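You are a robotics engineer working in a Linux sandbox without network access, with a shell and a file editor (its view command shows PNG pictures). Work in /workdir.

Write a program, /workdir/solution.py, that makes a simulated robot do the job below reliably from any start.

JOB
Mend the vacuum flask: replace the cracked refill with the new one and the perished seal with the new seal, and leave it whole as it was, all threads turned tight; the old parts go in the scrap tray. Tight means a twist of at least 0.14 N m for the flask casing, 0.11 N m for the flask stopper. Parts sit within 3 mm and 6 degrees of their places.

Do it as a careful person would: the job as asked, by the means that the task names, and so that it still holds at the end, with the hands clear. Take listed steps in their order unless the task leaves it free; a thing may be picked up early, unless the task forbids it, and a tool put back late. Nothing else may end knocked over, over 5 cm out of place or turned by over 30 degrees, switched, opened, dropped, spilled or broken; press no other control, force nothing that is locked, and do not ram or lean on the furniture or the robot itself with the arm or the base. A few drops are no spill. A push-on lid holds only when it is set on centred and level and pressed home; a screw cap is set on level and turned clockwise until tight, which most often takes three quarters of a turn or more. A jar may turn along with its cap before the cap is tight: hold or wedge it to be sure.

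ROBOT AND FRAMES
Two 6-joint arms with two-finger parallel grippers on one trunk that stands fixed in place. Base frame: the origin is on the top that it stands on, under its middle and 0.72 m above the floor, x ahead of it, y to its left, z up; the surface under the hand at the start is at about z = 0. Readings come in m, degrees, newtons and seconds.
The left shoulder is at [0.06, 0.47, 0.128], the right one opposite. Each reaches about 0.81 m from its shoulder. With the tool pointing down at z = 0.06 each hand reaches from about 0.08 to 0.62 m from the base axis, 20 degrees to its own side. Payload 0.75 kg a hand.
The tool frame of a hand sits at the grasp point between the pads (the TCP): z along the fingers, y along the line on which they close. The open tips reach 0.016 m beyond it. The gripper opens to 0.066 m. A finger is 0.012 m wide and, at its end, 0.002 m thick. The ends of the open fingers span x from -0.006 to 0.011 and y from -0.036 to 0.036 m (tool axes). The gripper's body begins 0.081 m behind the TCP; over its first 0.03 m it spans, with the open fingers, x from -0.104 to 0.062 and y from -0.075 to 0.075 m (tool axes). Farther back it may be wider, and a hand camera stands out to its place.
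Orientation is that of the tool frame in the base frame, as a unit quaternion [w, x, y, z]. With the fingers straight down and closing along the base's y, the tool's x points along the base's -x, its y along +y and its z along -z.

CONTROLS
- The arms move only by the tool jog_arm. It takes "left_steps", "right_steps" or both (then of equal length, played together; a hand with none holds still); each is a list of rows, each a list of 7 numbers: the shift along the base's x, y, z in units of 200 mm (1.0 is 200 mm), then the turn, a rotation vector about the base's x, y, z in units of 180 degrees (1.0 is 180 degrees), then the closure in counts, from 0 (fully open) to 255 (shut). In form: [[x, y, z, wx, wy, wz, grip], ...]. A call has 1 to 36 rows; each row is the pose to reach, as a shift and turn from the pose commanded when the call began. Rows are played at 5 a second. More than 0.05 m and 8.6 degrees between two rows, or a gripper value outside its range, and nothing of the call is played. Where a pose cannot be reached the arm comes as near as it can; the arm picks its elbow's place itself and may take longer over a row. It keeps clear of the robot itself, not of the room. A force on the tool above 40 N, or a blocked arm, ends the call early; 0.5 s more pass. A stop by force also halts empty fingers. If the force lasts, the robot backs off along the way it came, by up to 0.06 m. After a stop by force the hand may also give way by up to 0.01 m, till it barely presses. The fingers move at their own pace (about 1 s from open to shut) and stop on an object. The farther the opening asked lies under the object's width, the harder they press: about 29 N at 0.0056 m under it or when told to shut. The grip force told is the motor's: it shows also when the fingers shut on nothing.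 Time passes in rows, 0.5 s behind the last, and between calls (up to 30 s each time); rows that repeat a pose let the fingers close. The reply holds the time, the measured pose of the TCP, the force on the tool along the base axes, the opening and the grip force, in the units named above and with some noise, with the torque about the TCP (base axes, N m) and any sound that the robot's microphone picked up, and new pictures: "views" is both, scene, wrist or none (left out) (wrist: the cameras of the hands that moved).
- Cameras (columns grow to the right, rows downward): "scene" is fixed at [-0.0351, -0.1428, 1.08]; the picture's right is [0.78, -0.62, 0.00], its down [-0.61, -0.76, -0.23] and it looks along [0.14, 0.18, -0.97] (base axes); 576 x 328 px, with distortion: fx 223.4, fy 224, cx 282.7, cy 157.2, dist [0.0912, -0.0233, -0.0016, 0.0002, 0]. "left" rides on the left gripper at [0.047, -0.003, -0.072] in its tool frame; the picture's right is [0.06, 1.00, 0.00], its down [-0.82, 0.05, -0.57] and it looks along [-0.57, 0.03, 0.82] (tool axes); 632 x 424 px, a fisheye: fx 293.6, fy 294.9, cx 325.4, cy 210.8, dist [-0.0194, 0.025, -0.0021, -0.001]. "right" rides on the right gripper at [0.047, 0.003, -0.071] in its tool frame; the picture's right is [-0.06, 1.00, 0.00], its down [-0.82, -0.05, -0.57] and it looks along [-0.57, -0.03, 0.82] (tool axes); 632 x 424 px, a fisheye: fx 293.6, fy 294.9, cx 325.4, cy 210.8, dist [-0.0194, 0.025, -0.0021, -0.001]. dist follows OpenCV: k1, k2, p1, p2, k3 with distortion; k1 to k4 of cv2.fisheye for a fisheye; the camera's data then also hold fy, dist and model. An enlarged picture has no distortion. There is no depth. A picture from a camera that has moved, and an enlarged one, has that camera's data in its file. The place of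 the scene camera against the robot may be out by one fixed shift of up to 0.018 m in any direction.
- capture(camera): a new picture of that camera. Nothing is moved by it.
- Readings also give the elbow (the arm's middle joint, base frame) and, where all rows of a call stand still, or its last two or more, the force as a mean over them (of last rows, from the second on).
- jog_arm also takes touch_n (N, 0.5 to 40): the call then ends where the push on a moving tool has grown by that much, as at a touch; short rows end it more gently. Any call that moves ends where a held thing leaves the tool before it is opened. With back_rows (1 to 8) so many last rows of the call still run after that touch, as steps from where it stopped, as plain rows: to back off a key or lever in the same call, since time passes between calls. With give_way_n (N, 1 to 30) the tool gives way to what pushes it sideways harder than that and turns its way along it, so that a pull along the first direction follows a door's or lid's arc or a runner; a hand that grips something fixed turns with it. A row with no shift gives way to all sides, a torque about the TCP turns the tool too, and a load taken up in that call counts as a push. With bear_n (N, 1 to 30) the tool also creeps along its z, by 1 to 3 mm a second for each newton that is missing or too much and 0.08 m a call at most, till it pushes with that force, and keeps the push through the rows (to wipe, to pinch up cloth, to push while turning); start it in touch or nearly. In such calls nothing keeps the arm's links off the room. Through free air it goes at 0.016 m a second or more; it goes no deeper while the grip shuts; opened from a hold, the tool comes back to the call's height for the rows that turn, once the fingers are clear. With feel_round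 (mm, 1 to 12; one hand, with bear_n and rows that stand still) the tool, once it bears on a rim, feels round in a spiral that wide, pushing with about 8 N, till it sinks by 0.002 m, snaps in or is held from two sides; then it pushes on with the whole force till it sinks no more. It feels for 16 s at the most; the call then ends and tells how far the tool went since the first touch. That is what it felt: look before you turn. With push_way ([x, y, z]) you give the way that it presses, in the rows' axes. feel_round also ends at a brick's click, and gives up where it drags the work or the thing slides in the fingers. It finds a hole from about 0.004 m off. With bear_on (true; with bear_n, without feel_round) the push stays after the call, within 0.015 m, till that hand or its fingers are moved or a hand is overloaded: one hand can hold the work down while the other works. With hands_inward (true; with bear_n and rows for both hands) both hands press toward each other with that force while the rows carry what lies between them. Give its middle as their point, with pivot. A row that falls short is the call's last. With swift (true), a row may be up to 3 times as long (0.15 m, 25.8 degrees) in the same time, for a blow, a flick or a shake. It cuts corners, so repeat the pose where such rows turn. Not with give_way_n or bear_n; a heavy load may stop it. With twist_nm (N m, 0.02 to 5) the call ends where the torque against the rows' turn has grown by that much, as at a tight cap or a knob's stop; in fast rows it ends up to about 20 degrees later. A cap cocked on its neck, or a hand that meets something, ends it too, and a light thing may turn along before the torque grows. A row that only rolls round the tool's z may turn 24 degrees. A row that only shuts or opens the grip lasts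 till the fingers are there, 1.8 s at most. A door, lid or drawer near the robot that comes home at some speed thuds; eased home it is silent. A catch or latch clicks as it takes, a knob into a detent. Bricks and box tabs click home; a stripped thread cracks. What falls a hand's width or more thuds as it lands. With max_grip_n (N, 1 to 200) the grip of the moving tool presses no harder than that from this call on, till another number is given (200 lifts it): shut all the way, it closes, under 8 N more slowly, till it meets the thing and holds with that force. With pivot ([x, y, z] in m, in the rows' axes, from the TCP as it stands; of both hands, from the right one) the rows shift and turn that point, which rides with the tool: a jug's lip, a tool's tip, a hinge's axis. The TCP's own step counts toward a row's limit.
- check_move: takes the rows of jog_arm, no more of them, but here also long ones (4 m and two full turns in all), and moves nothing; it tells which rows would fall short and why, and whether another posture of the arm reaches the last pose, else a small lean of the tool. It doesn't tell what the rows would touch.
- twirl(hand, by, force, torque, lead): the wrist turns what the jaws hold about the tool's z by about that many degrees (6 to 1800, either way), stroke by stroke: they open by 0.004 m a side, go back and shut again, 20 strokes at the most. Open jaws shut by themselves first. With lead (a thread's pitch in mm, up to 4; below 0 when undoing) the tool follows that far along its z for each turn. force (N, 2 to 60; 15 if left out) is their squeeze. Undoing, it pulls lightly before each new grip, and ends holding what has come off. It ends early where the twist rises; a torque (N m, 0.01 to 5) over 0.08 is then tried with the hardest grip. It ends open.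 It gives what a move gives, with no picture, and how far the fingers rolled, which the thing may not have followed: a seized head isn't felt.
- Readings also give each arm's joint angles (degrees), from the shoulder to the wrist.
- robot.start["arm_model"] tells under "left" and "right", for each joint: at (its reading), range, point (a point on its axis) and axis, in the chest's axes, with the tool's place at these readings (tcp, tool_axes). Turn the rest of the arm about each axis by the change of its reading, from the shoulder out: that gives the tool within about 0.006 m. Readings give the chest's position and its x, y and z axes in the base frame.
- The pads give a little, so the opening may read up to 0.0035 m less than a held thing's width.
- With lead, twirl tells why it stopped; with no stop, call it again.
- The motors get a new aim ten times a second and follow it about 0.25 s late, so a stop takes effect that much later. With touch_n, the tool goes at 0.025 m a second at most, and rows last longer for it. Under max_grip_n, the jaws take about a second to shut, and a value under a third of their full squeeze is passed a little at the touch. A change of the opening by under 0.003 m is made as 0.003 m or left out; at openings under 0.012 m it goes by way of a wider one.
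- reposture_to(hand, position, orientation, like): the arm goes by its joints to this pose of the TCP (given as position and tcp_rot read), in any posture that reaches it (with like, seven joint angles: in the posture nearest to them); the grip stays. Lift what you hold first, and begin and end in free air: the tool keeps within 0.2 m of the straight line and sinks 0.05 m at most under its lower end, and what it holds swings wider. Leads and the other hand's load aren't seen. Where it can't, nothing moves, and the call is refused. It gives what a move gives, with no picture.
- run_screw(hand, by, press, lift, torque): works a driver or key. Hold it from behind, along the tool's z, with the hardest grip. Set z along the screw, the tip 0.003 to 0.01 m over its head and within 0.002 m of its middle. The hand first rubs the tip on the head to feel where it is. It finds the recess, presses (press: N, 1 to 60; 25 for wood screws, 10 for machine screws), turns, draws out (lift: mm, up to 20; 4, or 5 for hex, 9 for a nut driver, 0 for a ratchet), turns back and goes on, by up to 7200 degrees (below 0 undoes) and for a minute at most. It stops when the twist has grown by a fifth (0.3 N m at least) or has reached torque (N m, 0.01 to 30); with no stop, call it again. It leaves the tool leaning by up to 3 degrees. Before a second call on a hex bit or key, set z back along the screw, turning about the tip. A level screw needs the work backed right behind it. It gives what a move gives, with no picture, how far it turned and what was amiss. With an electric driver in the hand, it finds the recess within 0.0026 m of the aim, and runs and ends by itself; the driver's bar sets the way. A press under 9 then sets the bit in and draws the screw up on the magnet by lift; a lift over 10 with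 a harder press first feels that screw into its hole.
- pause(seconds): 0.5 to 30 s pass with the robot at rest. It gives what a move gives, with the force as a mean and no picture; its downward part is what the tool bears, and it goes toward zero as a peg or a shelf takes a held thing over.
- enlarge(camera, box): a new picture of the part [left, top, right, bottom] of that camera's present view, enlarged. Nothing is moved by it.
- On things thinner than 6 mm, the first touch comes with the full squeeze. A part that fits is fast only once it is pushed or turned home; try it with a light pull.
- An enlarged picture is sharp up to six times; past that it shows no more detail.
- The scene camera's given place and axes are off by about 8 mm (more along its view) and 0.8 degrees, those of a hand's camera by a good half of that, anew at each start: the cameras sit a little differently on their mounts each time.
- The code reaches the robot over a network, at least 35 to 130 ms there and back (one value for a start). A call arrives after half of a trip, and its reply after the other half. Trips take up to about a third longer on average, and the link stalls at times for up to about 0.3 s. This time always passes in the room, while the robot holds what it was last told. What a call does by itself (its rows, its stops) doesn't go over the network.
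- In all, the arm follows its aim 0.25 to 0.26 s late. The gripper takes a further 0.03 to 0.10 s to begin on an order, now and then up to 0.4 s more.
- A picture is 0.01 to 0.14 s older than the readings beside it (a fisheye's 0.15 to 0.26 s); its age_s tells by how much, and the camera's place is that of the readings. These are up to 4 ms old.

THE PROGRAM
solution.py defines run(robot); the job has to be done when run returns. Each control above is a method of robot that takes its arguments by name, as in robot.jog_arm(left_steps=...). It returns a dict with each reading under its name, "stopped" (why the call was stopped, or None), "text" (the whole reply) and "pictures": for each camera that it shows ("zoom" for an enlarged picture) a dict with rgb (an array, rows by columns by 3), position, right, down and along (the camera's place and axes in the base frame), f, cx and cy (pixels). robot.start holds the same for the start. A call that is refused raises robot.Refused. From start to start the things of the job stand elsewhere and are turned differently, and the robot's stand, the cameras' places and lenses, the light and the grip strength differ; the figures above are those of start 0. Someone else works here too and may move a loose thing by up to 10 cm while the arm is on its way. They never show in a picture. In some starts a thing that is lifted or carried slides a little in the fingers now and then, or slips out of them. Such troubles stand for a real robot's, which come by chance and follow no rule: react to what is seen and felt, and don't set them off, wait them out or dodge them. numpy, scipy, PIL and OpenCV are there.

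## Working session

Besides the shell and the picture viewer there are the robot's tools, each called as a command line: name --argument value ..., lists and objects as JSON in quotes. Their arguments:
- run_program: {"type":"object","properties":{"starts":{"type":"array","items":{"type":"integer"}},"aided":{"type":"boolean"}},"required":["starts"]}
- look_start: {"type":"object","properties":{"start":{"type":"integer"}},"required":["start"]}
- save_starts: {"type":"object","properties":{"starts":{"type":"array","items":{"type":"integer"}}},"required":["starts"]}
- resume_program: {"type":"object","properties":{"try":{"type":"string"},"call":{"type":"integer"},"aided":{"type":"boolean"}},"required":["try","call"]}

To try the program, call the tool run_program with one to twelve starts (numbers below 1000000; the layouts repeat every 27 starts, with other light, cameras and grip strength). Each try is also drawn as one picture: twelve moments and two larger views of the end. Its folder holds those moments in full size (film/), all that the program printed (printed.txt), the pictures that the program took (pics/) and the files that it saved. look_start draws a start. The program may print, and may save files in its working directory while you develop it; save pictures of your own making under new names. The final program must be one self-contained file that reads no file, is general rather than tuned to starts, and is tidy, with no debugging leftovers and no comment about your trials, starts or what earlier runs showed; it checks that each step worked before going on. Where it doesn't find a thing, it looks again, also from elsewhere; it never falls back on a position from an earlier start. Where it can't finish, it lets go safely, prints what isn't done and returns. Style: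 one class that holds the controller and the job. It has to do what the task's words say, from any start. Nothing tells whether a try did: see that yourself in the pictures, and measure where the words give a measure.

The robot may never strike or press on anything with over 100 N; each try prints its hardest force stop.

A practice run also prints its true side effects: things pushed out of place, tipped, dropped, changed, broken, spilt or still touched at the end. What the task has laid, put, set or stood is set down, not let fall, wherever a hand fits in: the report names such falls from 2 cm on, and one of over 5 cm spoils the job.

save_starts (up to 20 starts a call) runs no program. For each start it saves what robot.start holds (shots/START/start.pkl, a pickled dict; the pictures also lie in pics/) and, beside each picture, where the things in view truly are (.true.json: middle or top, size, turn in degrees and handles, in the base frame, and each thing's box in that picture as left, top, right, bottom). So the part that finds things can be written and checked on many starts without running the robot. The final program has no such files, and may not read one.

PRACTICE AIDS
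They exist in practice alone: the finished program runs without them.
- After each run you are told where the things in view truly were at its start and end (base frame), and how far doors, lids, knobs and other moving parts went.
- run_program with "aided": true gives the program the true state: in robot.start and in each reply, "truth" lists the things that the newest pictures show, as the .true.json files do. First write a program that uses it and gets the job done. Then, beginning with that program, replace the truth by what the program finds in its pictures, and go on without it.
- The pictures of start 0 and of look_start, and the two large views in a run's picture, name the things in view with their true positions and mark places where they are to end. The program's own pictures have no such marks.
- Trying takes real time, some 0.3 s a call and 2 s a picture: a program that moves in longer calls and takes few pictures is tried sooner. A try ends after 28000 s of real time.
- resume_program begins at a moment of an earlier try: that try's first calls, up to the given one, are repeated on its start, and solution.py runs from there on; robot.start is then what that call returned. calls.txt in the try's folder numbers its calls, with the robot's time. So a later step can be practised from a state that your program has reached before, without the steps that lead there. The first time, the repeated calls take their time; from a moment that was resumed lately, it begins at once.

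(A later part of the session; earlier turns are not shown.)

```bash
cd /workdir; sed -n 1,395p src/e_ctrl.py
```

```text
class FlaskMender:
    """The controller of both arms, and the job."""

    def __init__(self, robot):
        self.robot = robot
        self.reading = dict(robot.start)
        # What is believed of both arms' errors and of the things' places, and the covariance of that.
        self.belief = np.zeros(24 + 3 * len(THINGS))
        self.doubt = np.diag(np.r_[ERROR_SIZE, ERROR_SIZE, np.zeros(3 * len(THINGS))] ** 2)
        self.hands = []
        for first, side in ((0, "left"), (12, "right")):
            self.hands.append(Record(
                side=side, slots=np.arange(first, first + 12), errors=self.belief[first:first + 12],
                tips_seen=(FINGERTIPS - CAMERA_AT[side]) @ CAMERA_AXES[side], lens=robot.start["pictures"][side],
                closure=OPEN, load=None, last_look=np.zeros(6), slack=np.zeros(6)))
        self.things = []
        for first, (name, shape, stage) in zip(range(24, len(self.belief), 3), THINGS):
            self.things.append(Record(name=name, shape=shape, stage=stage, slots=np.arange(first, first + 3),
                                      place=self.belief[first:first + 3], standing=False, lying=None))
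        self.flask, self.casing, self.refill, self.seal, self.old_refill, self.old_seal = self.things
        self.overviews, self.random = [], np.random.default_rng(0)
        self.in_trouble = self.refitting = False
        self.worker = self.holder = self.work = self.holder_rest = self.closed_height = self.tray_side = None
        self.tray = self.bare = self.clutter = self.off_table = None

    # ---- Readings and the model of the arms ----

    def call(self, control, **arguments):
        reply = getattr(self.robot, control)(**arguments)
        self.reading.update(reply)
        return reply

    @staticmethod
    def require(condition, complaint):
        if not condition:
            raise RuntimeError(complaint)

    def other(self, hand):
        return self.hands[hand is self.hands[0]]

    def opening(self, hand):
        return self.reading[hand.side + "_opening"]

    def read_pose(self, hand):
        w, x, y, z = self.reading[hand.side + "_tcp_rot"]
        return np.array(self.reading[hand.side + "_position"]), Rotation.from_quat([x, y, z, w]).as_matrix()

    def joints(self, hand):
        """The joint angles as read, sharpened by the finer reading of the tool's pose."""
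        told = np.radians(np.delete(self.reading[hand.side + "_joint angles"], 2))
        sharp = inverse(hand.side, *self.read_pose(hand), told[3])
        return sharp if np.abs(sharp - told).max() < 0.03 else told

    def pose(self, hand, joints=None, errors=None):
        """Where the pinch point truly is, and the tool's true axes."""
        joints = self.joints(hand) if joints is None else joints
        errors = hand.errors if errors is None else errors
        tcp, axes = forward(hand.side, joints + errors[:6])[:2]
        return tcp + errors[6:9] + axes @ PINCH, axes

    def solve(self, hand, point, axes, forearm_roll=0.0):
        """The joint readings that truly put the pinch point there; NaN where the arm can't."""
        joints = inverse(hand.side, point - axes @ PINCH - hand.errors[6:9], axes, forearm_roll) - hand.errors[:6]
        within = ((joints > JOINT_LOW) & (joints < JOINT_HIGH)).all(-1, keepdims=True)
        return np.where(within, joints, np.nan)

    def camera(self, hand, joints, errors=None):
        errors = hand.errors if errors is None else errors
        point, axes = self.pose(hand, joints, errors)
        camera_axes = axes @ turned(errors[9:]) @ CAMERA_AXES[hand.side]
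        return point + axes @ (FINGERTIPS - PINCH) - camera_axes @ hand.tips_seen, camera_axes

    def load_pose(self, hand):
        """The base and the axis of what the hand holds."""
        point, axes = self.pose(hand)
        return point + axes @ hand.load.base, axes @ hand.load.axis

    def fresh_view(self, hand, picture):
        view = make_view(picture)
        view.hand, view.joints, view.opening, view.load = hand, self.joints(hand), self.opening(hand), hand.load
        return self.place_view(view)

    def place_view(self, view):
        """Gives a view the true place of its camera, and of the fingers, the load and the post in front of it."""
        hand, load = view.hand, view.load
        view.eye, view.axes = self.camera(hand, view.joints)
        point, axes = self.pose(hand, view.joints)
        corners = FINGER + FINGERTIPS - PINCH + [0, view.opening / 2, 0]
        shaft = SHAFT_FOOT + grid([-0.03, 0.03], [-0.03, 0.03]).reshape(-1, 1, 3) + np.outer([0.04, 0.6], SHAFT_WAY)
        solids = [point + (corners * [1, side, 1]) @ axes.T for side in (-1, 1)] + [shaft.reshape(-1, 3)]
        if load:
            ring = load.base + load.shape.radius * toward(np.arange(0, 360, 30))[:, :2] @ across(load.axis)
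            solids.append(point + np.vstack([ring, ring + load.axis * load.shape.height]) @ axes.T)
        view.screens = [ConvexHull(solid).equations - [0, 0, 0, 0.0005] for solid in solids]
        return view

    # ---- Plain moves ----

    def play(self, hand, poses, closure=None, **options):
        """Sets the fingers and takes the tool through poses (as read), one to a row; true if a twist ended that."""
        tcp, axes = self.read_pose(hand)
        poses = [pose for pair in zip([(tcp, axes), *poses], poses) for pose in poses_between(*pair, 0.048, 0.145)]
        if closure is not None:
            hand.closure, poses = closure, [(tcp, axes), *poses]
        postures = inverse(hand.side, *map(np.array, zip((tcp, axes), *poses)), self.joints(hand)[3])
        for change in np.nan_to_num(np.diff(postures, axis=0)):
            hand.slack = np.clip(hand.slack + change, -JOINT_PLAY, JOINT_PLAY)
        for first in range(0, len(poses), 36):
            part = poses[first:first + 36]
            rows = [np.r_[(p - tcp) / 0.2, turn_between(axes, a) / np.pi].tolist() + [hand.closure] for p, a in part]
            stopped = self.call("jog_arm", **{hand.side + "_steps": rows}, views="none", **options)["stopped"]
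            if stopped:
                self.require("torque grew" in stopped, stopped)
                return True
            tcp, axes = part[-1]
        return False

    def nudge(self, hand, shift, turn=(0, 0, 0), step=0.02):
        """Shifts and turns the tool along a straight line; returns both as one vector."""
        tcp, axes = self.read_pose(hand)
        self.play(hand, poses_between((tcp, axes), (tcp + shift, turned(turn) @ axes), step, 0.12))
        return np.r_[shift, turn]

    def glide(self, hand, point, axes, step=0.02):
        """Heads straight for a true pose. A joint that turns back is asked for its play on top."""
        now = self.joints(hand)
        change = inverse(hand.side, point - axes @ PINCH - hand.errors[6:9], axes, now[3]) - hand.errors[:6] - now
        self.require(np.isfinite(change).all(), f"the {hand.side} hand can't reach its aim")
        change += (np.sign(change) * JOINT_PLAY - hand.slack) * np.minimum(1, np.abs(change) / np.radians(0.15)) ** 2
        (tcp, start), (aim, end) = forward(hand.side, now)[:2], forward(hand.side, now + change)[:2]
        return self.nudge(hand, aim - tcp, turn_between(start, end), step)

    def settle(self, hand, point, axes, within=0.001):
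        """Goes to a true pose nearby and works off what the soft joints leave over."""
        for _ in range(6):
            now, now_axes = self.pose(hand)
            miss, askew = np.linalg.norm((point - now) * [1, 1, 0.6]), np.linalg.norm(turn_between(now_axes, axes))
            if miss < within and askew < 6 * within + 0.003:
                return
            self.glide(hand, point, axes)

    def go_straight(self, hand, point, axes, within=0.001, step=0.02):
        """A straight way in short stretches, each of which corrects the last one's drift."""
        start = self.pose(hand)[0]
        count = int(np.linalg.norm(point - start) / step) + 1
        for k in range(1, count + 1):
            self.glide(hand, start + (point - start) * k / count, axes, step / 3)
        self.settle(hand, point, axes, within)

    def rise(self, hand, height):
        """Takes the pinch straight up to a height, or as near to that as the arm reaches."""
        point, axes = self.pose(hand)
        rises = np.linspace(0, height - point[2], 16)
        reachable = np.isfinite(self.solve(hand, point + np.outer(rises, UP), axes, self.joints(hand)[3])).all(-1)
        rise = rises[reachable].max(initial=0)
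        if rise > 0.004:
            self.go_straight(hand, point + rise * UP, axes, 0.004, 0.03)

    def push_down(self, hand, point, axes, force=4, step=0.003):
        """Lowers the pinch toward a point; true if it bears on something with that force first. It then eases off."""
        free, push, stalls, strain = 5.0, 0.0, 0, np.zeros(6)
        while self.pose(hand)[0][2] > point[2] + 0.0005:
            height = self.pose(hand)[0][2]
            if stalls < 2 and push < free + 8:
                strain += self.glide(hand, np.r_[point[:2], height - step], axes)
            else:
                strain += self.nudge(hand, -0.0025 * UP)
            push = self.reading[hand.side + "_ft_force"][2]
            if height - self.pose(hand)[0][2] > step / 2 and push < free + 4:
                free, stalls, strain = max(push, 0), 0, np.zeros(6)
                continue
            stalls += 1
            if push - free > force + 10 * (stalls == 1) or push > 32 or stalls > 5 + force / 1.5:
                self.nudge(hand, -0.8 * strain[:3], -0.8 * strain[3:], 0.005)
                return True
        return False

    def lean_down(self, hand):
        """Leans lightly on a standing thing that the hand holds, as the joints might else creep and lift it."""
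        for _ in range(7):
            if self.reading[hand.side + "_ft_force"][2] < 4:
                self.nudge(hand, -0.003 * UP)

    def grip(self, hand, width, force=200):
        """Opens the fingers to a width or, with none, shuts them on what is between them."""
        self.play(hand, [self.read_pose(hand)], closure_for(width), max_grip_n=force)

    def roll(self, hand, degrees, **options):
        """Grips hard and turns the last joint alone, anticlockwise above zero; true if a twist ended that."""
        tcp, axes = self.read_pose(hand)
        angles = np.radians(np.r_[np.linspace(0, degrees, int(abs(degrees) / 6) + 2)[1:], degrees])
        return self.play(hand, [(tcp, axes @ about(2, -angle)) for angle in angles], SHUT, max_grip_n=200, **options)

    # ---- Keeping clear ----

    def balls(self, hand, joints, load=None):
        """Balls (x, y, z, radius) that cover the hand, its load and, last of all, nine for the arm."""
        tcp, axes, elbow, wrist = forward(hand.side, joints + hand.errors[:6])
        finger = FINGER_BALLS + [0, WIDEST / 2, 0, 0]
        local = np.vstack([finger, finger * [1, -1, 1, 1], HAND_BALLS] + ([] if load is None else [load.balls]))
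        middles = [tcp[..., None, :] + np.einsum("...ij,kj->...ki", axes, local[:, :3])]
        for start, end, shares in ((wrist, elbow, [0.15, 0.3, 0.45, 0.6, 0.8]),
                                   (elbow, SHOULDER[hand.side], [0, 0.2, 0.4, 0.6])):
            middles.append(start[..., None, :] + (end - start)[..., None, :] * np.array(shares)[:, None])
        middles = np.concatenate(middles, -2) + hand.errors[6:9]
        radii = np.r_[local[:, 3], [0.04] * 5, [0.055] * 4]
        return np.concatenate([middles, np.broadcast_to(radii[:, None], middles.shape[:-1] + (1,))], -1)

    def room_at(self, points, ignore=(), clutter=True):
        """The distance of points from the post, the tray, the job's things and whatever else stands there."""
        gaps = [gap_to_cylinder(points, SHAFT_FOOT, POST_RADIUS, POST_HEIGHT),
                np.linalg.norm(np.cross(points - SHAFT_FOOT, SHAFT_WAY), axis=-1) - SHAFT_RADIUS]
        gaps += [gap_to_cylinder(points, thing.place, thing.shape.radius, thing.place[2] + thing.shape.height)
                 for thing in self.things if thing.standing and thing.name not in [other.name for other in ignore]]
        if self.tray is not None:
            gaps.append(gap_to_prism(gap_to_tray(self.tray, points), points, TRAY_RIM))
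        if self.clutter is not None and clutter:
            gaps.append(gap_to_prism(on_map(self.clutter, points), points, CLUTTER_HEIGHT))
        return np.min(gaps, 0)

    def clearance(self, hand, joints, ignore=(), load=None, others=None, table=False):
        """The least gap round the arm in each of these postures; -1 for one that it can't take.

        others are the balls of the other arm; left out, that arm counts where it now is.
        """
        balls = self.balls(hand, joints, load)
        middles, radii = balls[..., :3], balls[..., 3]
        gaps = self.room_at(middles, ignore)
        for side, shoulder in SHOULDER.items():
            part = slice(0, -9 if side == hand.side else None)
            for radius, height in ((0.105, 0.02), (0.097, 0.17)):
                beside = gap_to_cylinder(middles[..., part, :], shoulder, radius, height)
                gaps[..., part] = np.minimum(gaps[..., part], beside)
        other = self.other(hand)
        others = self.balls(other, self.joints(other), other.load) if others is None else others
        if len(others):
            gaps_between = cdist(np.nan_to_num(middles).reshape(-1, 3), others[:, :3]) - others[:, 3]
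            gaps = np.minimum(gaps, gaps_between.min(1).reshape(gaps.shape))
        if table:
            gaps = np.minimum(gaps, middles[..., 2] + 0.016)
        return np.nan_to_num((gaps - radii).min(-1), nan=-1.0)

    def rate_routes(self, hand, routes):
        """The cost and the least gap of routes, each given by the joint angles at its five corners."""
        legs = np.diff(routes, axis=1)
        postures = routes[:, :-1, None] + legs[:, :, None] * np.linspace(0.04, 1, 25)[:, None]
        gaps = self.clearance(hand, postures, load=hand.load, table=True)
        lengths = np.linalg.norm(legs * [1, 1, 1, 0.5, 0.5, 0.2], axis=-1)
        # With its wrist straight the arm keeps less closely to its way.
        straight = np.abs(postures[..., 4]) < STRAIGHT_WRIST
        tight = 8 * risk_of(gaps - 0.01 * straight) + 2 * straight
        costs = lengths.sum(1) + (tight.mean(2) * (lengths + 0.1)).sum(1) + 0.3 * tight.max((1, 2))
        # A load travels low, where a slip does least harm; an empty hand passes over whatever may have been moved.
        corners = self.pose(hand, routes)[0]
        heights, span = corners[:, 1:4, 2].mean(1), apart(corners[0, 0], corners[0, -1])
        costs += 8 * heights if hand.load else 60 * np.maximum(0.23 - heights, 0) * max(0, span - 0.06)
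        return costs + 30 * np.maximum(corners[..., 2].max(1) - SAFE_HEIGHT - 0.04, 0), gaps.min((1, 2))

    def plan_route(self, hand, goal):
        """The corners of a short way to the goal that keeps well clear of everything, and its least gap."""
        start = self.joints(hand)
        ends, end_axes = self.pose(hand, np.array([start, goal]))
        middle, middle_axes = self.pose(hand, (start + goal) / 2)
        detours = grid(*[[0, -0.06, 0.06, -0.13, 0.13]] * 2).reshape(-1, 3)
        routes = []
        for level in (0, 0.05, 0.1, 0.15, 0.19, 0.23, 0.27, 0.3, 0.33):
            raised = np.vstack([ends, middle + detours])
            raised[:, 2] = np.maximum(raised[:, 2], level)
            corners = self.solve(hand, raised, np.concatenate([end_axes, [middle_axes] * len(detours)]))
            corners[:2] = np.where(np.isnan(corners[:2]), [start, goal], corners[:2])
            routes += [[start, corners[0], via, corners[1], goal]
                       for via in [corners[:2].mean(0), *corners[2:]] if not np.isnan(via).any()]
        routes = np.array(routes)
        costs, gaps = self.rate_routes(hand, routes)
        end_gaps = self.clearance(hand, np.array([start, goal]), load=hand.load, table=True)
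        # If the best of those is tighter than its ends, its corners are shifted at random till it isn't.
        for spread in (0.25, 0.25, 0.15, 0.15, 0.08, 0.08):
            if gaps[costs.argmin()] > min(0.018, end_gaps.min() - 0.002):
                break
            routes = np.tile(routes[np.argsort(costs)[:5]], (40, 1, 1))
            shifts = self.random.normal(size=(195, 3, 6)) * [0.4, 0.6, 0.6, 1, 1, 1] * spread
            shifts *= self.random.random((195, 3, 1)) < 0.5
            routes[5:, 1:4] = np.clip(routes[5:, 1:4] + shifts, JOINT_LOW, JOINT_HIGH)
            costs, gaps = self.rate_routes(hand, routes)
        # A way may begin closer to something than it should, as long as it leads off from there.
        return routes[costs.argmin()], gaps[costs.argmin()] - min(0, end_gaps[0])

    def postures_along(self, hand, corners):
        """Joint angles along a route, one set for each row."""
        postures, pace = [], 0.02 if hand.load else 0.04
        for start, end in zip(corners[:-1], corners[1:]):
            tcps, turns = forward(hand.side, np.linspace(start, end, 41))[:2]
            shift = np.linalg.norm(np.diff(tcps, axis=0), axis=1).max()
            turn = max(np.linalg.norm(turn_between(a, b)) for a, b in zip(turns[:-1], turns[1:]))
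            count = int(np.ceil(max(40 * shift / pace, 40 * turn / 0.13, np.abs(end - start).max() / 0.15) - 0.02))
            postures += list(np.linspace(start, end, count + 1)[1:])
        return postures

    def travel(self, hand, point, axes, may_ask=True):
        """Takes the hand through free air to a true pose; where it is tight, it may ask the other to make way."""
        goal = self.solve(hand, point, axes)
        if np.isnan(goal).any():
            goal = self.solve(hand, point, axes, np.pi)
        self.require(np.isfinite(goal).all(), f"the {hand.side} hand can't reach its aim")
        for _ in range(4):
            route, gap = self.plan_route(hand, goal)
            if gap < 0.012 and may_ask and self.make_way_for(hand):
                route, gap = self.plan_route(hand, goal)
            self.require(gap > -0.006, f"the {hand.side} hand has no free way")
            self.follow(hand, self.postures_along(hand, route))
            now, now_axes = self.pose(hand)
            if np.linalg.norm(now - point) < 0.035 and np.linalg.norm(turn_between(now_axes, axes)) < 0.25:
                return
        raise RuntimeError(f"the {hand.side} hand doesn't get to its aim")

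    def follow(self, hand, postures):
        """Takes the arm through postures in rows, and by its joints where the wrist has to pass through straight."""
        postures = [posture for posture in postures[:-1] if abs(posture[4]) > STRAIGHT_WRIST] + postures[-1:]
        while postures:
            bend = self.joints(hand)[4]
            done = list(takewhile(lambda posture: posture[4] * bend > 0.02, postures))
            if done:
                self.play(hand, [forward(hand.side, posture)[:2] for posture in done])
            del postures[:len(done)]
            if postures:
                # Rows let the forearm's roll stray, so a second try begins from the last posture as it was planned.
                count = self.go_by_joints(hand, postures[:6]) or (
                    self.go_by_joints(hand, done[:-4:-1]) and self.go_by_joints(hand, postures[:6]))
                if not count:
                    return
                del postures[:count]

    def go_by_joints(self, hand, postures):
        """Goes to the first of these postures that the arm finds a way to; tells which that was, counting from 1."""
        for count, posture in enumerate(postures, 1):
            tcp, axes = forward(hand.side, posture)[:2]
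            x, y, z, w = Rotation.from_matrix(axes).as_quat()
            try:
                reply = self.call("reposture_to", hand=hand.side, position=tcp.tolist(), orientation=[w, x, y, z],
                                  like=np.insert(np.degrees(posture), 2, 0).tolist())
            except self.robot.Refused:
                continue
            self.require(not reply["stopped"], reply["stopped"])
            return count
        return 0

    # ---- Looking ----

    def close_up(self, hand, points, margin=0.012):
        """An enlarged picture round these points."""
        self.call("pause", seconds=0.5)
        lens = self.fresh_view(hand, hand.lens)
        pixels = project(lens, (points[:, None] + margin * np.vstack([np.eye(3), -np.eye(3)])).reshape(-1, 3))
        size = np.array(lens.rgb.shape[1::-1])
        box = np.r_[np.clip(pixels.min(0), 0, size - 40), np.clip(pixels.max(0), 40, size)]
        picture = self.call("enlarge", camera=hand.side, box=[int(edge) for edge in box])["pictures"]["zoom"]
        return self.fresh_view(hand, picture)

    def find_own_fingers(self, hand):
        """Learns how the camera sits on the hand."""
        view = make_view(self.call("enlarge", camera=hand.side, box=[130, 60, 520, 320])["pictures"]["zoom"])
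        view.eye, view.axes = CAMERA_AT[hand.side], CAMERA_AXES[hand.side]
        tips, share = find_fingertips(view, self.opening(hand))
        if share > 0.5:
            hand.tips_seen = (tips - view.eye) @ view.axes
        return share > 0.5

    def put(self, thing, place, spread=0.005):
        """Notes that a thing now stands at about this place."""
        thing.place[:], thing.standing = place, True
        self.doubt[thing.slots] = self.doubt[:, thing.slots] = 0
        self.doubt[thing.slots, thing.slots] = np.array([spread, spread, 0.0003]) ** 2

    def inspect(self, view, thing):
        """Fits an upright thing to a view; if it is there, its place and the arm's errors are corrected by that."""
        hand, top = view.hand, thing.place + UP * thing.shape.height
        self.place_view(view)
        moved, hand.last_look = np.abs(view.joints - hand.last_look).max(), view.joints
        self.doubt[hand.slots, hand.slots] += ERROR_DRIFT ** 2 * min(1.0, 0.05 + moved)
        effect = np.zeros((6, len(self.belief)))
        effect[:3, thing.slots] = np.eye(3)
        for slot, change in zip(hand.slots, 1e-4 * np.eye(12)):
            eye, axes = self.camera(hand, view.joints, hand.errors + change)
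            turn = turn_between(view.axes, axes)
            effect[:, slot] = -1e4 * np.r_[eye - view.eye + np.cross(turn, top - view.eye), turn]
        expected = effect @ self.doubt @ effect.T
        found = match(view, thing.shape, thing.place, UP, expected + loosely(0.001, 0.3))
        self.debug_fit(view, thing, found)
        if found.share < 0.6:
            return False
        miss = np.r_[found.top - top, np.cross(UP, found.axis)[:2]]
        weight = np.linalg.inv((expected + found.doubt * (1 + (4 * (1 - found.share)) ** 4))[:5, :5])
        surprise = miss @ weight @ miss
```

```bash
cd /workdir; ls runs/073_start437 | tr '\n' ' '; sed -n 1,200p runs/073_start437/out.txt | cut -c1-220 | grep -v "^| look" | tail -40; cat dev/dbg.py | head -150
```

```text
calls.txt film film.png fit043.jpg fit048.jpg fit061.jpg fit084.jpg fit089.jpg fit092.jpg fit119.jpg fit265.jpg fit268.jpg fit291.jpg fit298.jpg fit302.jpg fit313.jpg fit333.jpg fit338.jpg fit364.jpg fit400.jpg fit408.jpg fit462.jpg fit468.jpg fit471.jpg fit478.jpg fit481.jpg fit485.jpg fit499.jpg fit504.jpg fit510.jpg fit533.jpg fit536.jpg fit543.jpg log.pkl more.txt out.txt pics printed.txt snap335.jpg snap388.jpg snap391.jpg snap394.jpg snap397.jpg snap450.jpg snap453.jpg snap456.jpg snap459.jpg snap531.jpg snap565.jpg snap568.jpg snap571.jpg snap574.jpg snap577.jpg snap580.jpg snap583.jpg snap586.jpg snap589.jpg solution.py state_fit_new_refill.pkl state_give_up.pkl state_grip_flask.pkl state_look_around.pkl state_park_casing.pkl state_pull_old_seal.pkl state_scrap_old_refill.pkl state_scrap_old_seal.pkl state_set_loads_down.pkl state_unscrew_casing.pkl    [531] stage new refill [0.84 0.36]
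   [534] travel ended off [ 2. -3. -0. -8.  1.  9.] at [ 88.  -4. 133.  25.  25. -42.]
   !! [559] jog_arm ['heard: thud', 'stopped in row 36 (right hand): the held thing left the tool; the commanded pose is now the measured one']
>> fit_new_seal: stopped in row 36 (right hand): the held thing left the tool; the commanded pose is now the measured one
   [559] at play < follow < travel < travel < bring < lower_on_neck < fit_new_seal
>> The new seal has left the right hand.
>> Looking for the new seal.
   [589] route right gap -7 to [65.9  2.3 42. ]
>> fit_new_seal: the right hand has no free way
   [589] at travel < travel < find < fetch < fit_new_seal
   [592] route right gap -7 to [65.9  2.3 42. ]
>> fit_new_seal: the right hand has no free way
   [592] at travel < travel < find < fetch < fit_new_seal
   [595] route right gap -7 to [65.9  2.3 42. ]
>> fit_new_seal: the right hand has no free way
   [595] at travel < travel < find < fetch < fit_new_seal
   [605] travel ended off [-1.  3. -6.  2.  4. -0.] at [ 24. -28.  91.   4. 117. -64.]
>> Not done: fit_new_seal, put_casing_on, tighten_casing, finish

import pickle, os, time, traceback
np.set_printoptions(precision=4, suppress=True, linewidth=200)
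OUT=open('out.txt','w'); LOG=open('more.txt','w')
def say(*a): print(*a,file=OUT,flush=True); note(*a)
_print=print
def note(*a): _print(*a,file=LOG,flush=True)
def print(*a,file=None,flush=False):
    if file is None: _print(*a); _print('>>',*a,file=OUT,flush=True); note('>>',*a)
    else: _print(*a,file=file,flush=True)
def mm(v): return (np.asarray(v)*1000).round(1)
SHAPES=dict(FLASK=FLASK,CASING=CASING,REFILL=REFILL,NEW_SEAL=NEW_SEAL,OLD_SEAL=OLD_SEAL,SEALED=SEALED,UNSEALED=UNSEALED,FOOT=FOOT)
for _k,_v in SHAPES.items(): _v.key=_k
class Dbg(FlaskMender):
    skip=()
    def __init__(s,robot):
        s.n=0; s.k=0; s.truth={}; s.log=[]; s.fits=[]; s.quiet=False; s.was={}
        if 'left' not in (robot.start.get('pictures') or {}) or 'right' not in robot.start['pictures']: robot.start['pictures']=pickle.load(open('/workdir/shots/0/start.pkl','rb'))['pictures']
        super().__init__(robot); s.note(robot.start)
    def note(s,r):
        for t in r.get('truth') or []:
            if 'centre' in t:
                n=t['name']; old=s.truth.get(n); s.truth[n]=t
                if old and np.linalg.norm(np.subtract(old['centre'],t['centre']))>0.012 and not any(h.load and apart(s.pose(h)[0],np.array(t['centre']))<0.05 for h in s.hands): (say if n in('flask foot','scrap tray') or old['foot_top_z'][0]<0.003 else note)(f'   ~~ [{s.n}] {n} moved',old['centre'],t['centre'],'tilt',t['tilt'])
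    def call(s,control,**kw):
        s.n+=1
        try: r=super().call(control,**kw)
        except s.robot.Refused as e: say(f'   !! [{s.n}] REFUSED',control,str(e)[:300]); raise
        s.note(r); s.log.append((s.n,control,kw,{k:v for k,v in r.items() if k not in('pictures','text')}))
        odd=[x[:110] for x in r['text'].split('\n') if not x.startswith(('left_','right_','chest','time_s','left joints','right joints','truth','stops so far')) and 'times; it has' not in x and x.strip() and x!='taken']
        if odd: (note if 'torque grew' in odd[0] and len(odd)==1 else say)(f'   !! [{s.n}]',control,odd)
        return r
    def show(s,h,tag='',out=say):
        L=s.reading; p,R=s.pose(h); n=h.side
        out(f"[{s.n}] {tag} {n[0]} p={mm(p)} z={np.degrees(R[:2,2]).round(1)} F={L[n+'_ft_force']} T={L[n+'_wrist_torque']} o={L[n+'_opening']} gf={L[n+'_grip_force']}")
    def tr(s,*names,out=say):
        for n,t in s.truth.items():
            if any(a in n for a in names) and 'carton' not in n: out('   T',n,t['centre'],'yaw',t['yaw'],'tilt',t['tilt'],t['foot_top_z'])
    def snap(s,h,tag=None):
        s.call('pause',seconds=0.5); r=s.call('capture',camera=h if isinstance(h,str) else h.side); rgb=list(r['pictures'].values())[0]['rgb']
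        cv2.imwrite(f'snap{s.n:03d}{tag or ""}.jpg',cv2.cvtColor(rgb,cv2.COLOR_RGB2BGR))
    def keep(s,h,points,margin,tag):
        v=s.close_up(h,np.array(points),margin); cv2.imwrite(f'snap{s.n:03d}{tag}.jpg',cv2.cvtColor(v.rgb,cv2.COLOR_RGB2BGR)); s.fits.append(dict(name=tag,n=s.n,view=plain(v),truth=dict(s.truth))); return v
    def plan_route(s,hand,goal):
        c,g=super().plan_route(hand,goal)
        if g<0.012: (say if g<0.004 else note)(f'   [{s.n}] route {hand.side} gap {g*1000:.0f} to',mm(s.pose(hand,goal)[0]))
        return c,g
    def travel(s,hand,point,axes,*a,**k):
        if np.isnan(s.solve(hand,point,axes)).any(): say(f'   [{s.n}] first branch out',mm(point),np.degrees(inverse(hand.side,point-axes@PINCH-hand.errors[6:9],axes)-hand.errors[:6]).round())
        r=super().travel(hand,point,axes,*a,**k); d=np.degrees(s.joints(hand)-s.solve(hand,point,axes))
        if np.abs(d).max()>6: say(f'   [{s.n}] travel ended off',d.round(0),'at',np.degrees(s.joints(hand)).round(0))
        return r
    def casing_height(s):
        h=super().casing_height(); note(f'   [{s.n}] casing edge {h*1000:.1f}'); return h
    def grip(s,h,width,force=200):
        super().grip(h,width,force)
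        if not width: s.show(h,'grip',note)
    def push_down(s,h,point,*a,**k):
        r=super().push_down(h,point,*a,**k); s.show(h,f'pushed {r} off {mm(s.pose(h)[0]-point)}',note); return r
    def press_top(s,*a):
        r=super().press_top(*a); note(f'   [{s.n}] proud',mm(r)); return r
    def overview(s,h):
        v=super().overview(h); s.lastview=v
        if s.worker: s.fits.append(dict(name='over',n=s.n,view=plain(v),truth=dict(s.truth))); cv2.imwrite(f'snap{s.n:03d}.jpg',cv2.cvtColor(v.rgb,cv2.COLOR_RGB2BGR))
        return v
    def place_tray(s,*a):
        super().place_tray(*a); t=s.truth.get('scrap tray'); e=mm(s.tray.place[:2]-t['centre'][:2]) if t else np.zeros(2)
        (say if np.abs(e).max()>20 else note)(f'   [{s.n}] tray merit {s.tray.merit:.2f} err',e,t and (s.tray.bearing-t['yaw'])%180-90)
    def debug_slid(s,view,hand,found):
        b,a=s.load_pose(hand); (say if np.linalg.norm(found.base-b)>0.005 or found.merit<1.2 else note)(f'   [{s.n}] slid? {hand.load.shape.key} best {found.share:.2f} {found.rim_share:.2f} {found.merit:.2f} off',mm(found.base-b),'swing %.0f'%np.degrees(np.arccos(min(1,a@found.axis))))
        s.fits.append(dict(name='slid'+hand.load.shape.key,n=s.n,view=plain(view),base=found.base,axis=found.axis,place=b,truth=dict(s.truth),pose=s.pose(hand),load=(hand.load.base,hand.load.axis)))
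    def debug_middle(s,view,found):
        m=found.base+found.axis*(FLASK.grip-found.base[2]); (say if found.share<0.65 else note)(f'   [{s.n}] middle {found.share:.2f} off',mm(m-s.flask.place)[:2],'base z',mm(found.base[2]),'tilt',np.degrees(found.axis[:2]).round(1),'hand',mm(s.pose(s.worker)[0]-m))
    def debug_neck(s,base,axis): note(f'   [{s.n}] on neck',mm(base-s.flask.place-SEAL_SEAT*UP),np.degrees(axis[:2]).round(1)); s.tr('new seal','new refill',out=note)
    def debug_stage(s,view,thing,shares):
        (note if shares[0]>shares[1]+0.15 and thing is s.seal else say)(f'   [{s.n}] stage {thing.name}',np.round(shares,2)); cv2.imwrite(f'snap{s.n:03d}.jpg',cv2.cvtColor(view.rgb,cv2.COLOR_RGB2BGR))
    def debug_fallen(s,thing,fits): say(f'   [{s.n}] fallen',[(round(f.share,2),mm(f.middle).round().tolist(),round(bearing_of(f.axis))) for f in fits])
    def debug_clings(s,h): s.show(h,'CLINGS')
    def debug_twists(s,t): note('   twists',t)
    def debug_trouble(s):
        note(traceback.format_exc()); say(f'   [{s.n}] at',' < '.join(f.name for f in traceback.extract_tb(__import__('sys').exc_info()[2])[:0:-1] if f.name!='require'))
        for h in s.hands: s.show(h,out=note)
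        s.tr('flask','refill','seal',out=note); s.troubles=getattr(s,'troubles',0)+1
        if s.troubles>MAXTROUBLE: raise KeyboardInterrupt
    def debug_peak(s,thing,place,merit): (say if 0.05<merit<0.14 and thing.name[:2] in ('pe','cr') else note)(f'   peak {thing.name}',mm(place),round(merit,2))
    def debug_surprise(s,x):
        if x>12 and not s.quiet: (say if x>25 else note)(f'      [{s.n}] surprise {x:.0f}')
    def debug_fit(s,view,thing,found,shape=None):
        s.quiet=view.fisheye is not None
        if s.quiet: return
        s.k+=1; im=cv2.cvtColor(view.rgb,cv2.COLOR_RGB2BGR).copy(); shape=shape or thing.shape
        for p in project(view,outline(view,shape,found.base,found.axis)[0]): cv2.circle(im,(int(p[0]*8),int(p[1]*8)),9,(0,255,0),-1,cv2.LINE_AA,3)
        cv2.imwrite(f'fit{s.n:03d}.jpg',im); h=shape.height
        (say if found.share<0.66 else note)(f'   [{s.n}] fit {view.hand.side[0]} {shape.key} {found.share:.2f} off',mm(found.base+found.axis*h-thing.place-UP*h),'tilt',np.degrees(found.axis[:2]).round(1))
        s.fits.append(dict(name=shape.key,n=s.n,view=plain(view),base=found.base,axis=found.axis,place=thing.place.copy(),truth=dict(s.truth)))
    def debug_load(s,view,carrier,found):
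        b,a=s.load_pose(carrier); shape=carrier.load.shape; im=cv2.cvtColor(view.rgb,cv2.COLOR_RGB2BGR).copy()
        for p in project(view,outline(view,shape,found.base,found.axis)[0]): cv2.circle(im,(int(p[0]*8),int(p[1]*8)),9,(0,255,0),-1,cv2.LINE_AA,3)
        cv2.imwrite(f'fit{s.n:03d}.jpg',im)
        (say if view.hand is not carrier and (found.share<0.7 or np.linalg.norm(found.base-b)>0.005) else note)(f'   [{s.n}] load {view.hand.side[0]} sees {shape.key} {found.share:.2f} {found.rim_share:.2f} off',mm(found.base-b),'tilt',np.degrees(found.axis[:2]).round(1),'was',np.degrees(a[:2]).round(1))
        s.fits.append(dict(name='load'+shape.key,n=s.n,view=plain(view),base=found.base,axis=found.axis,place=b,truth=dict(s.truth)))
    def save(s,name):
        d={k:v for k,v in vars(s).items() if k not in('robot','log','fits','reading','skip','lastview','troubles','play')}
        pickle.dump(d,open(f'state_{name}.pkl','wb')); note(f'== saved {name} at call {s.n} t={s.reading["time_s"]}'); s.marks=getattr(s,'marks',[])+[f'{name[:14]} {s.n}']
    def load(s,run,name):
        import glob
        vars(s).update(pickle.load(open(glob.glob(f'/workdir/runs/{run}/state_{name}.pkl')[0],'rb'))); s.marks=[]; s.in_trouble=False; s.refitting=name in('fit_new_refill','fit_new_seal','put_casing_on','tighten_casing')
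        for h in s.hands:
            h.errors=s.belief[h.slots[0]:h.slots[-1]+1]
            if h.load: h.load.shape=SHAPES[h.load.shape.key]
        for t in s.things: t.place=s.belief[t.slots[0]:t.slots[-1]+1]; t.shape=SHAPES[t.shape.key]; t.stage=dict((a,c) for a,b,c in THINGS)[t.name]; t.lying=getattr(t,'lying',None)
        for a,b in (('side','tray_side'),('closed','closed_height'),('rest','holder_rest')):
            if s.work and hasattr(s.work,a): setattr(s,b,getattr(s.work,a))
        for v in s.overviews:
            if not hasattr(v,'table_colour'): v.table_colour=v.hand.table_colour
        s.skip=name
    def attempt(s,step,*a):
        if s.skip:
            if step.__name__==s.skip: s.skip=()
            return True
        r=super().attempt(step,*a)
        if r: s.save(step.__name__); s.tr('flask','refill','seal',out=note)
        if step.__name__==UNTIL: raise KeyboardInterrupt
        return r
    def dump(s): pickle.dump(dict(log=s.log,fits=s.fits),open('log.pkl','wb')); say('| '+', '.join(getattr(s,'marks',[])),'| calls',s.n,'t',s.reading['time_s'])
def plain(v): return {k:(x.side if k=='hand' else None if k=='load' else x) for k,x in vars(v).items()}
MAXTROUBLE=4; UNTIL=None
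def run(robot):
    s=Dbg(robot)
    try: main(s)
    except KeyboardInterrupt: pass
    except Exception: say(traceback.format_exc()[-900:])
    s.dump()
FAULTS=[]
def with_faults(s):
    """FAULTS: list of dict(name, when(s,hand,base), mode)"""
    orig=s.play
    def play(hand,poses,closure=None,**o):
        f=next((f for f in FAULTS if hand.load and hand.load.thing.name==f['name']),None)
        if f and closure is None and len(poses):
            q=s.joints(hand)
            for k,(p,a) in enumerate(poses):
                j=inverse(hand.side,p,a,q[3]); pt,ax=s.pose(hand,j); base=pt+ax@hand.load.base
                if f['when'](s,hand,base):
                    FAULTS.remove(f); tcp,axes=s.read_pose(hand); part=[x for pair in zip([(tcp,axes),*poses[:k+3]],poses[:k+3]) for x in poses_between(*pair,0.048,0.145)][-36:]
                    w=closure_for(min(WIDEST,s.opening(hand)+0.012))
                    rows=[[*((p-tcp)/0.2).tolist(),*(turn_between(axes,a)/np.pi).tolist(),SHUT if i<len(part)-3 else w] for i,(p,a) in enumerate(part)]
                    s.call('jog_arm',**{hand.side+'_steps':rows},views='none'); s.call('pause',seconds=1.0); orig(hand,[s.read_pose(hand)],SHUT)
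                    say(f'   [{s.n}] FAULT dropped {f["name"]} at',mm(base)); s.call('capture',camera='scene'); s.tr(f['name'].split()[-1],'cup')
                    raise RuntimeError('the held thing left the tool')
```

```bash
cd /workdir; python3 -c "
import cv2,numpy as np
ims=[cv2.imread(f'runs/073_start437/snap{n}.jpg') for n in (565,568,571,574,577,580)]
cv2.imwrite('/tmp/a.png',np.vstack([np.hstack(ims[:2]),np.hstack(ims[2:4]),np.hstack(ims[4:6])]))
"; grep -n "new seal" runs/073_start437/more.txt | tail -12 | cut -c1-200; sed -n 1,148p src/c_geom.py
```

```text
199:   peak new seal [ 415.  -152.5    0. ] 0.05
200:   peak new seal [377.5 -82.5   0. ] 0.03
201:   peak new seal [192.5   0.    0. ] 0.02
202:   peak new seal [-350. -650.    0.] 0.0
203:   peak new seal [ 65.  -12.5   0. ] 0.16
204:   peak new seal [ 470.  -217.5    0. ] 0.04
205:   peak new seal [ 412.5 -155.     0. ] 0.03
235:   T new seal [0.058, -0.033, 0.02] yaw -73.0 tilt 123 [-0.008, 0.047]
269:   T new seal [0.057, -0.034, 0.02] yaw -75.0 tilt 124 [-0.008, 0.047]
303:   T new seal [0.057, -0.034, 0.019] yaw -77.0 tilt 126 [-0.008, 0.047]
311:   T new seal [0.057, -0.035, 0.019] yaw -79.0 tilt 127 [-0.007, 0.046]
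320:   T new seal [0.057, -0.035, 0.019] yaw -79.0 tilt 127 [-0.007, 0.046]

# ---- Geometry ----

def unit(vector):
    vector = np.asarray(vector, float)
    return vector / (np.linalg.norm(vector, axis=-1, keepdims=True) + 1e-12)


def turned(rotation_vector):
    return Rotation.from_rotvec(rotation_vector).as_matrix()


def turn_between(start, end):
    """The rotation vector, in base axes, that takes one attitude to the other."""
    return Rotation.from_matrix(end @ start.T).as_rotvec()


def poses_between(start, end, metres, radians):
    """Even steps from one pose (a place and axes) to another, none longer than so much."""
    shift, turn = end[0] - start[0], turn_between(start[1], end[1])
    count = int(max(np.linalg.norm(shift) / metres, np.linalg.norm(turn) / radians)) + 1
    return [(start[0] + shift * k / count, turned(turn * k / count) @ start[1]) for k in range(1, count + 1)]


def about(axis, angle):
    """Rotation matrices about axis number 0, 1 or 2, for any array of angles."""
    angle = np.asarray(angle, float)
    i, j = (axis + 1) % 3, (axis + 2) % 3
    matrix = np.zeros(angle.shape + (3, 3))
    matrix[..., axis, axis] = 1
    matrix[..., i, i] = matrix[..., j, j] = np.cos(angle)
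    matrix[..., j, i], matrix[..., i, j] = np.sin(angle), -np.sin(angle)
    return matrix


def attitude(bearing, dip=90):
    """The tool's axes with the fingers toward a bearing and so many degrees below the level."""
    return about(2, np.radians(bearing)) @ about(1, np.radians(90 + np.asarray(dip, float)))


def toward(bearing):
    return about(2, np.radians(bearing))[..., 0]


def bearing_of(vector):
    return np.degrees(np.arctan2(vector[..., 1], vector[..., 0]))


def across(axis):
    """Two unit vectors at right angles to an axis and to each other."""
    first = unit(np.cross(axis, [1, 0, 0] if abs(axis[0]) < 0.9 else [0, 1, 0]))
    return first, np.cross(axis, first)


def grid(xs, ys, z=0.0):
    x, y = np.meshgrid(xs, ys, indexing="ij")
    return np.stack([x, y, np.full(x.shape, float(z))], -1)


def gap_to_prism(sideways, points, height):
    """The distance of points from an upright prism, given their distance from it in plan."""
    above = points[..., 2] - height
    return np.hypot(np.maximum(sideways, 0), np.maximum(above, 0)) + np.minimum(np.maximum(sideways, above), 0)


def gap_to_cylinder(points, middle, radius, height):
    return gap_to_prism(np.linalg.norm(points[..., :2] - middle[:2], axis=-1) - radius, points, height)


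def risk_of(gap):
    """How unwelcome a clearance is: nothing from 3 cm on, 1 at 1 cm."""
    return (np.maximum(0.03 - gap, 0) / 0.02) ** 3


def apart(one, other):
    """The distance between places in plan."""
    return np.linalg.norm((one - other)[..., :2], axis=-1)


def closure_for(width):
    return round(SHUT * (1 - width / WIDEST))


def forward(side, joints):
    """The TCP, the tool's axes, the elbow and the wrist at these joint angles."""
    q = np.moveaxis(joints * JOINT_SIGN[side], -1, 0)
    swing = about(2, q[0])
    elbow = SHOULDER[side] + (swing @ about(1, q[1] + ELBOW_KINK))[..., 2] * UPPER_ARM
    forearm = swing @ about(1, q[1] + q[2])
    wrist = elbow + forearm[..., 2] * FOREARM
    axes = forearm @ about(2, q[3]) @ about(1, q[4]) @ about(2, q[5])
    return wrist + axes[..., 2] * WRIST_TO_TCP, axes, elbow, wrist


def inverse(side, tcp, axes, forearm_roll=0.0):
    """Joint angles for a pose, with the forearm's roll nearest to the given one; NaN out of reach."""
    wrist = tcp - axes[..., 2] * WRIST_TO_TCP - SHOULDER[side]
    swing = np.arctan2(wrist[..., 1], wrist[..., 0])
    cosine = ((wrist ** 2).sum(-1) - UPPER_ARM ** 2 - FOREARM ** 2) / (2 * UPPER_ARM * FOREARM)
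    bend = np.arccos(np.where(np.abs(cosine) <= 1, cosine, np.nan))
    lean = (np.arctan2(np.hypot(wrist[..., 0], wrist[..., 1]), wrist[..., 2])
            - np.arctan2(FOREARM * np.sin(bend), UPPER_ARM + FOREARM * np.cos(bend)))
    m = np.swapaxes(about(2, swing) @ about(1, lean + bend), -1, -2) @ axes
    roll = forearm_roll * JOINT_SIGN[side][3]
    s = np.where(m[..., 0, 2] * np.cos(roll) + m[..., 1, 2] * np.sin(roll) >= 0, 1, -1)
    return JOINT_SIGN[side] * np.stack([
        swing, lean - ELBOW_KINK, bend + ELBOW_KINK, np.arctan2(s * m[..., 1, 2], s * m[..., 0, 2]),
        s * np.arccos(np.clip(m[..., 2, 2], -1, 1)), np.arctan2(s * m[..., 2, 1], -s * m[..., 2, 0])], -1)


# ---- Pictures ----

def make_view(picture):
    """A picture with its lens; the camera's place and axes are filled in by whoever knows them."""
    return Record(rgb=picture["rgb"], focal=np.array([picture["f"], picture.get("fy", picture["f"])]),
                  centre=np.array([picture["cx"], picture["cy"]]),
                  fisheye=picture["dist"] if picture.get("model") == "fisheye" else None,
                  eye=None, axes=None, screens=[])


def project(view, points):
    local = (points - view.eye) @ view.axes
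    if view.fisheye is None:
        return local[..., :2] / np.maximum(local[..., 2:], 1e-4) * view.focal + view.centre
    off_axis = np.linalg.norm(local[..., :2], axis=-1, keepdims=True) + 1e-12
    angle = np.arctan2(off_axis, local[..., 2:])
    bent = angle * np.polyval([*view.fisheye[3::-1], 1], np.minimum(angle, 1.5) ** 2)
    return local[..., :2] / off_axis * bent * view.focal + view.centre


def in_sight(view, points):
    """Which points lie in the picture and are not behind the hand's own fingers."""
    pixels, rays = project(view, points), points - view.eye
    seen = ((pixels > 3) & (pixels < np.array(view.rgb.shape[1::-1]) - 4)).all(-1)
    seen &= unit(rays) @ view.axes[:, 2] > 0.5
    for faces in view.screens:
        rate = rays @ faces[:, :3].T + 1e-12
        crossing = -(faces[:, :3] @ view.eye + faces[:, 3]) / rate
        seen &= np.where(rate < 0, crossing, 0).max(-1) > np.where(rate > 0, crossing, 1).min(-1).clip(max=1)
    return seen


def sample(image, pixels):
    pixels = pixels.astype(np.float32)
    return cv2.remap(image, pixels[..., 0], pixels[..., 1], cv2.INTER_LINEAR, borderMode=cv2.BORDER_REPLICATE)


def smoothed(rgb, blur):
```

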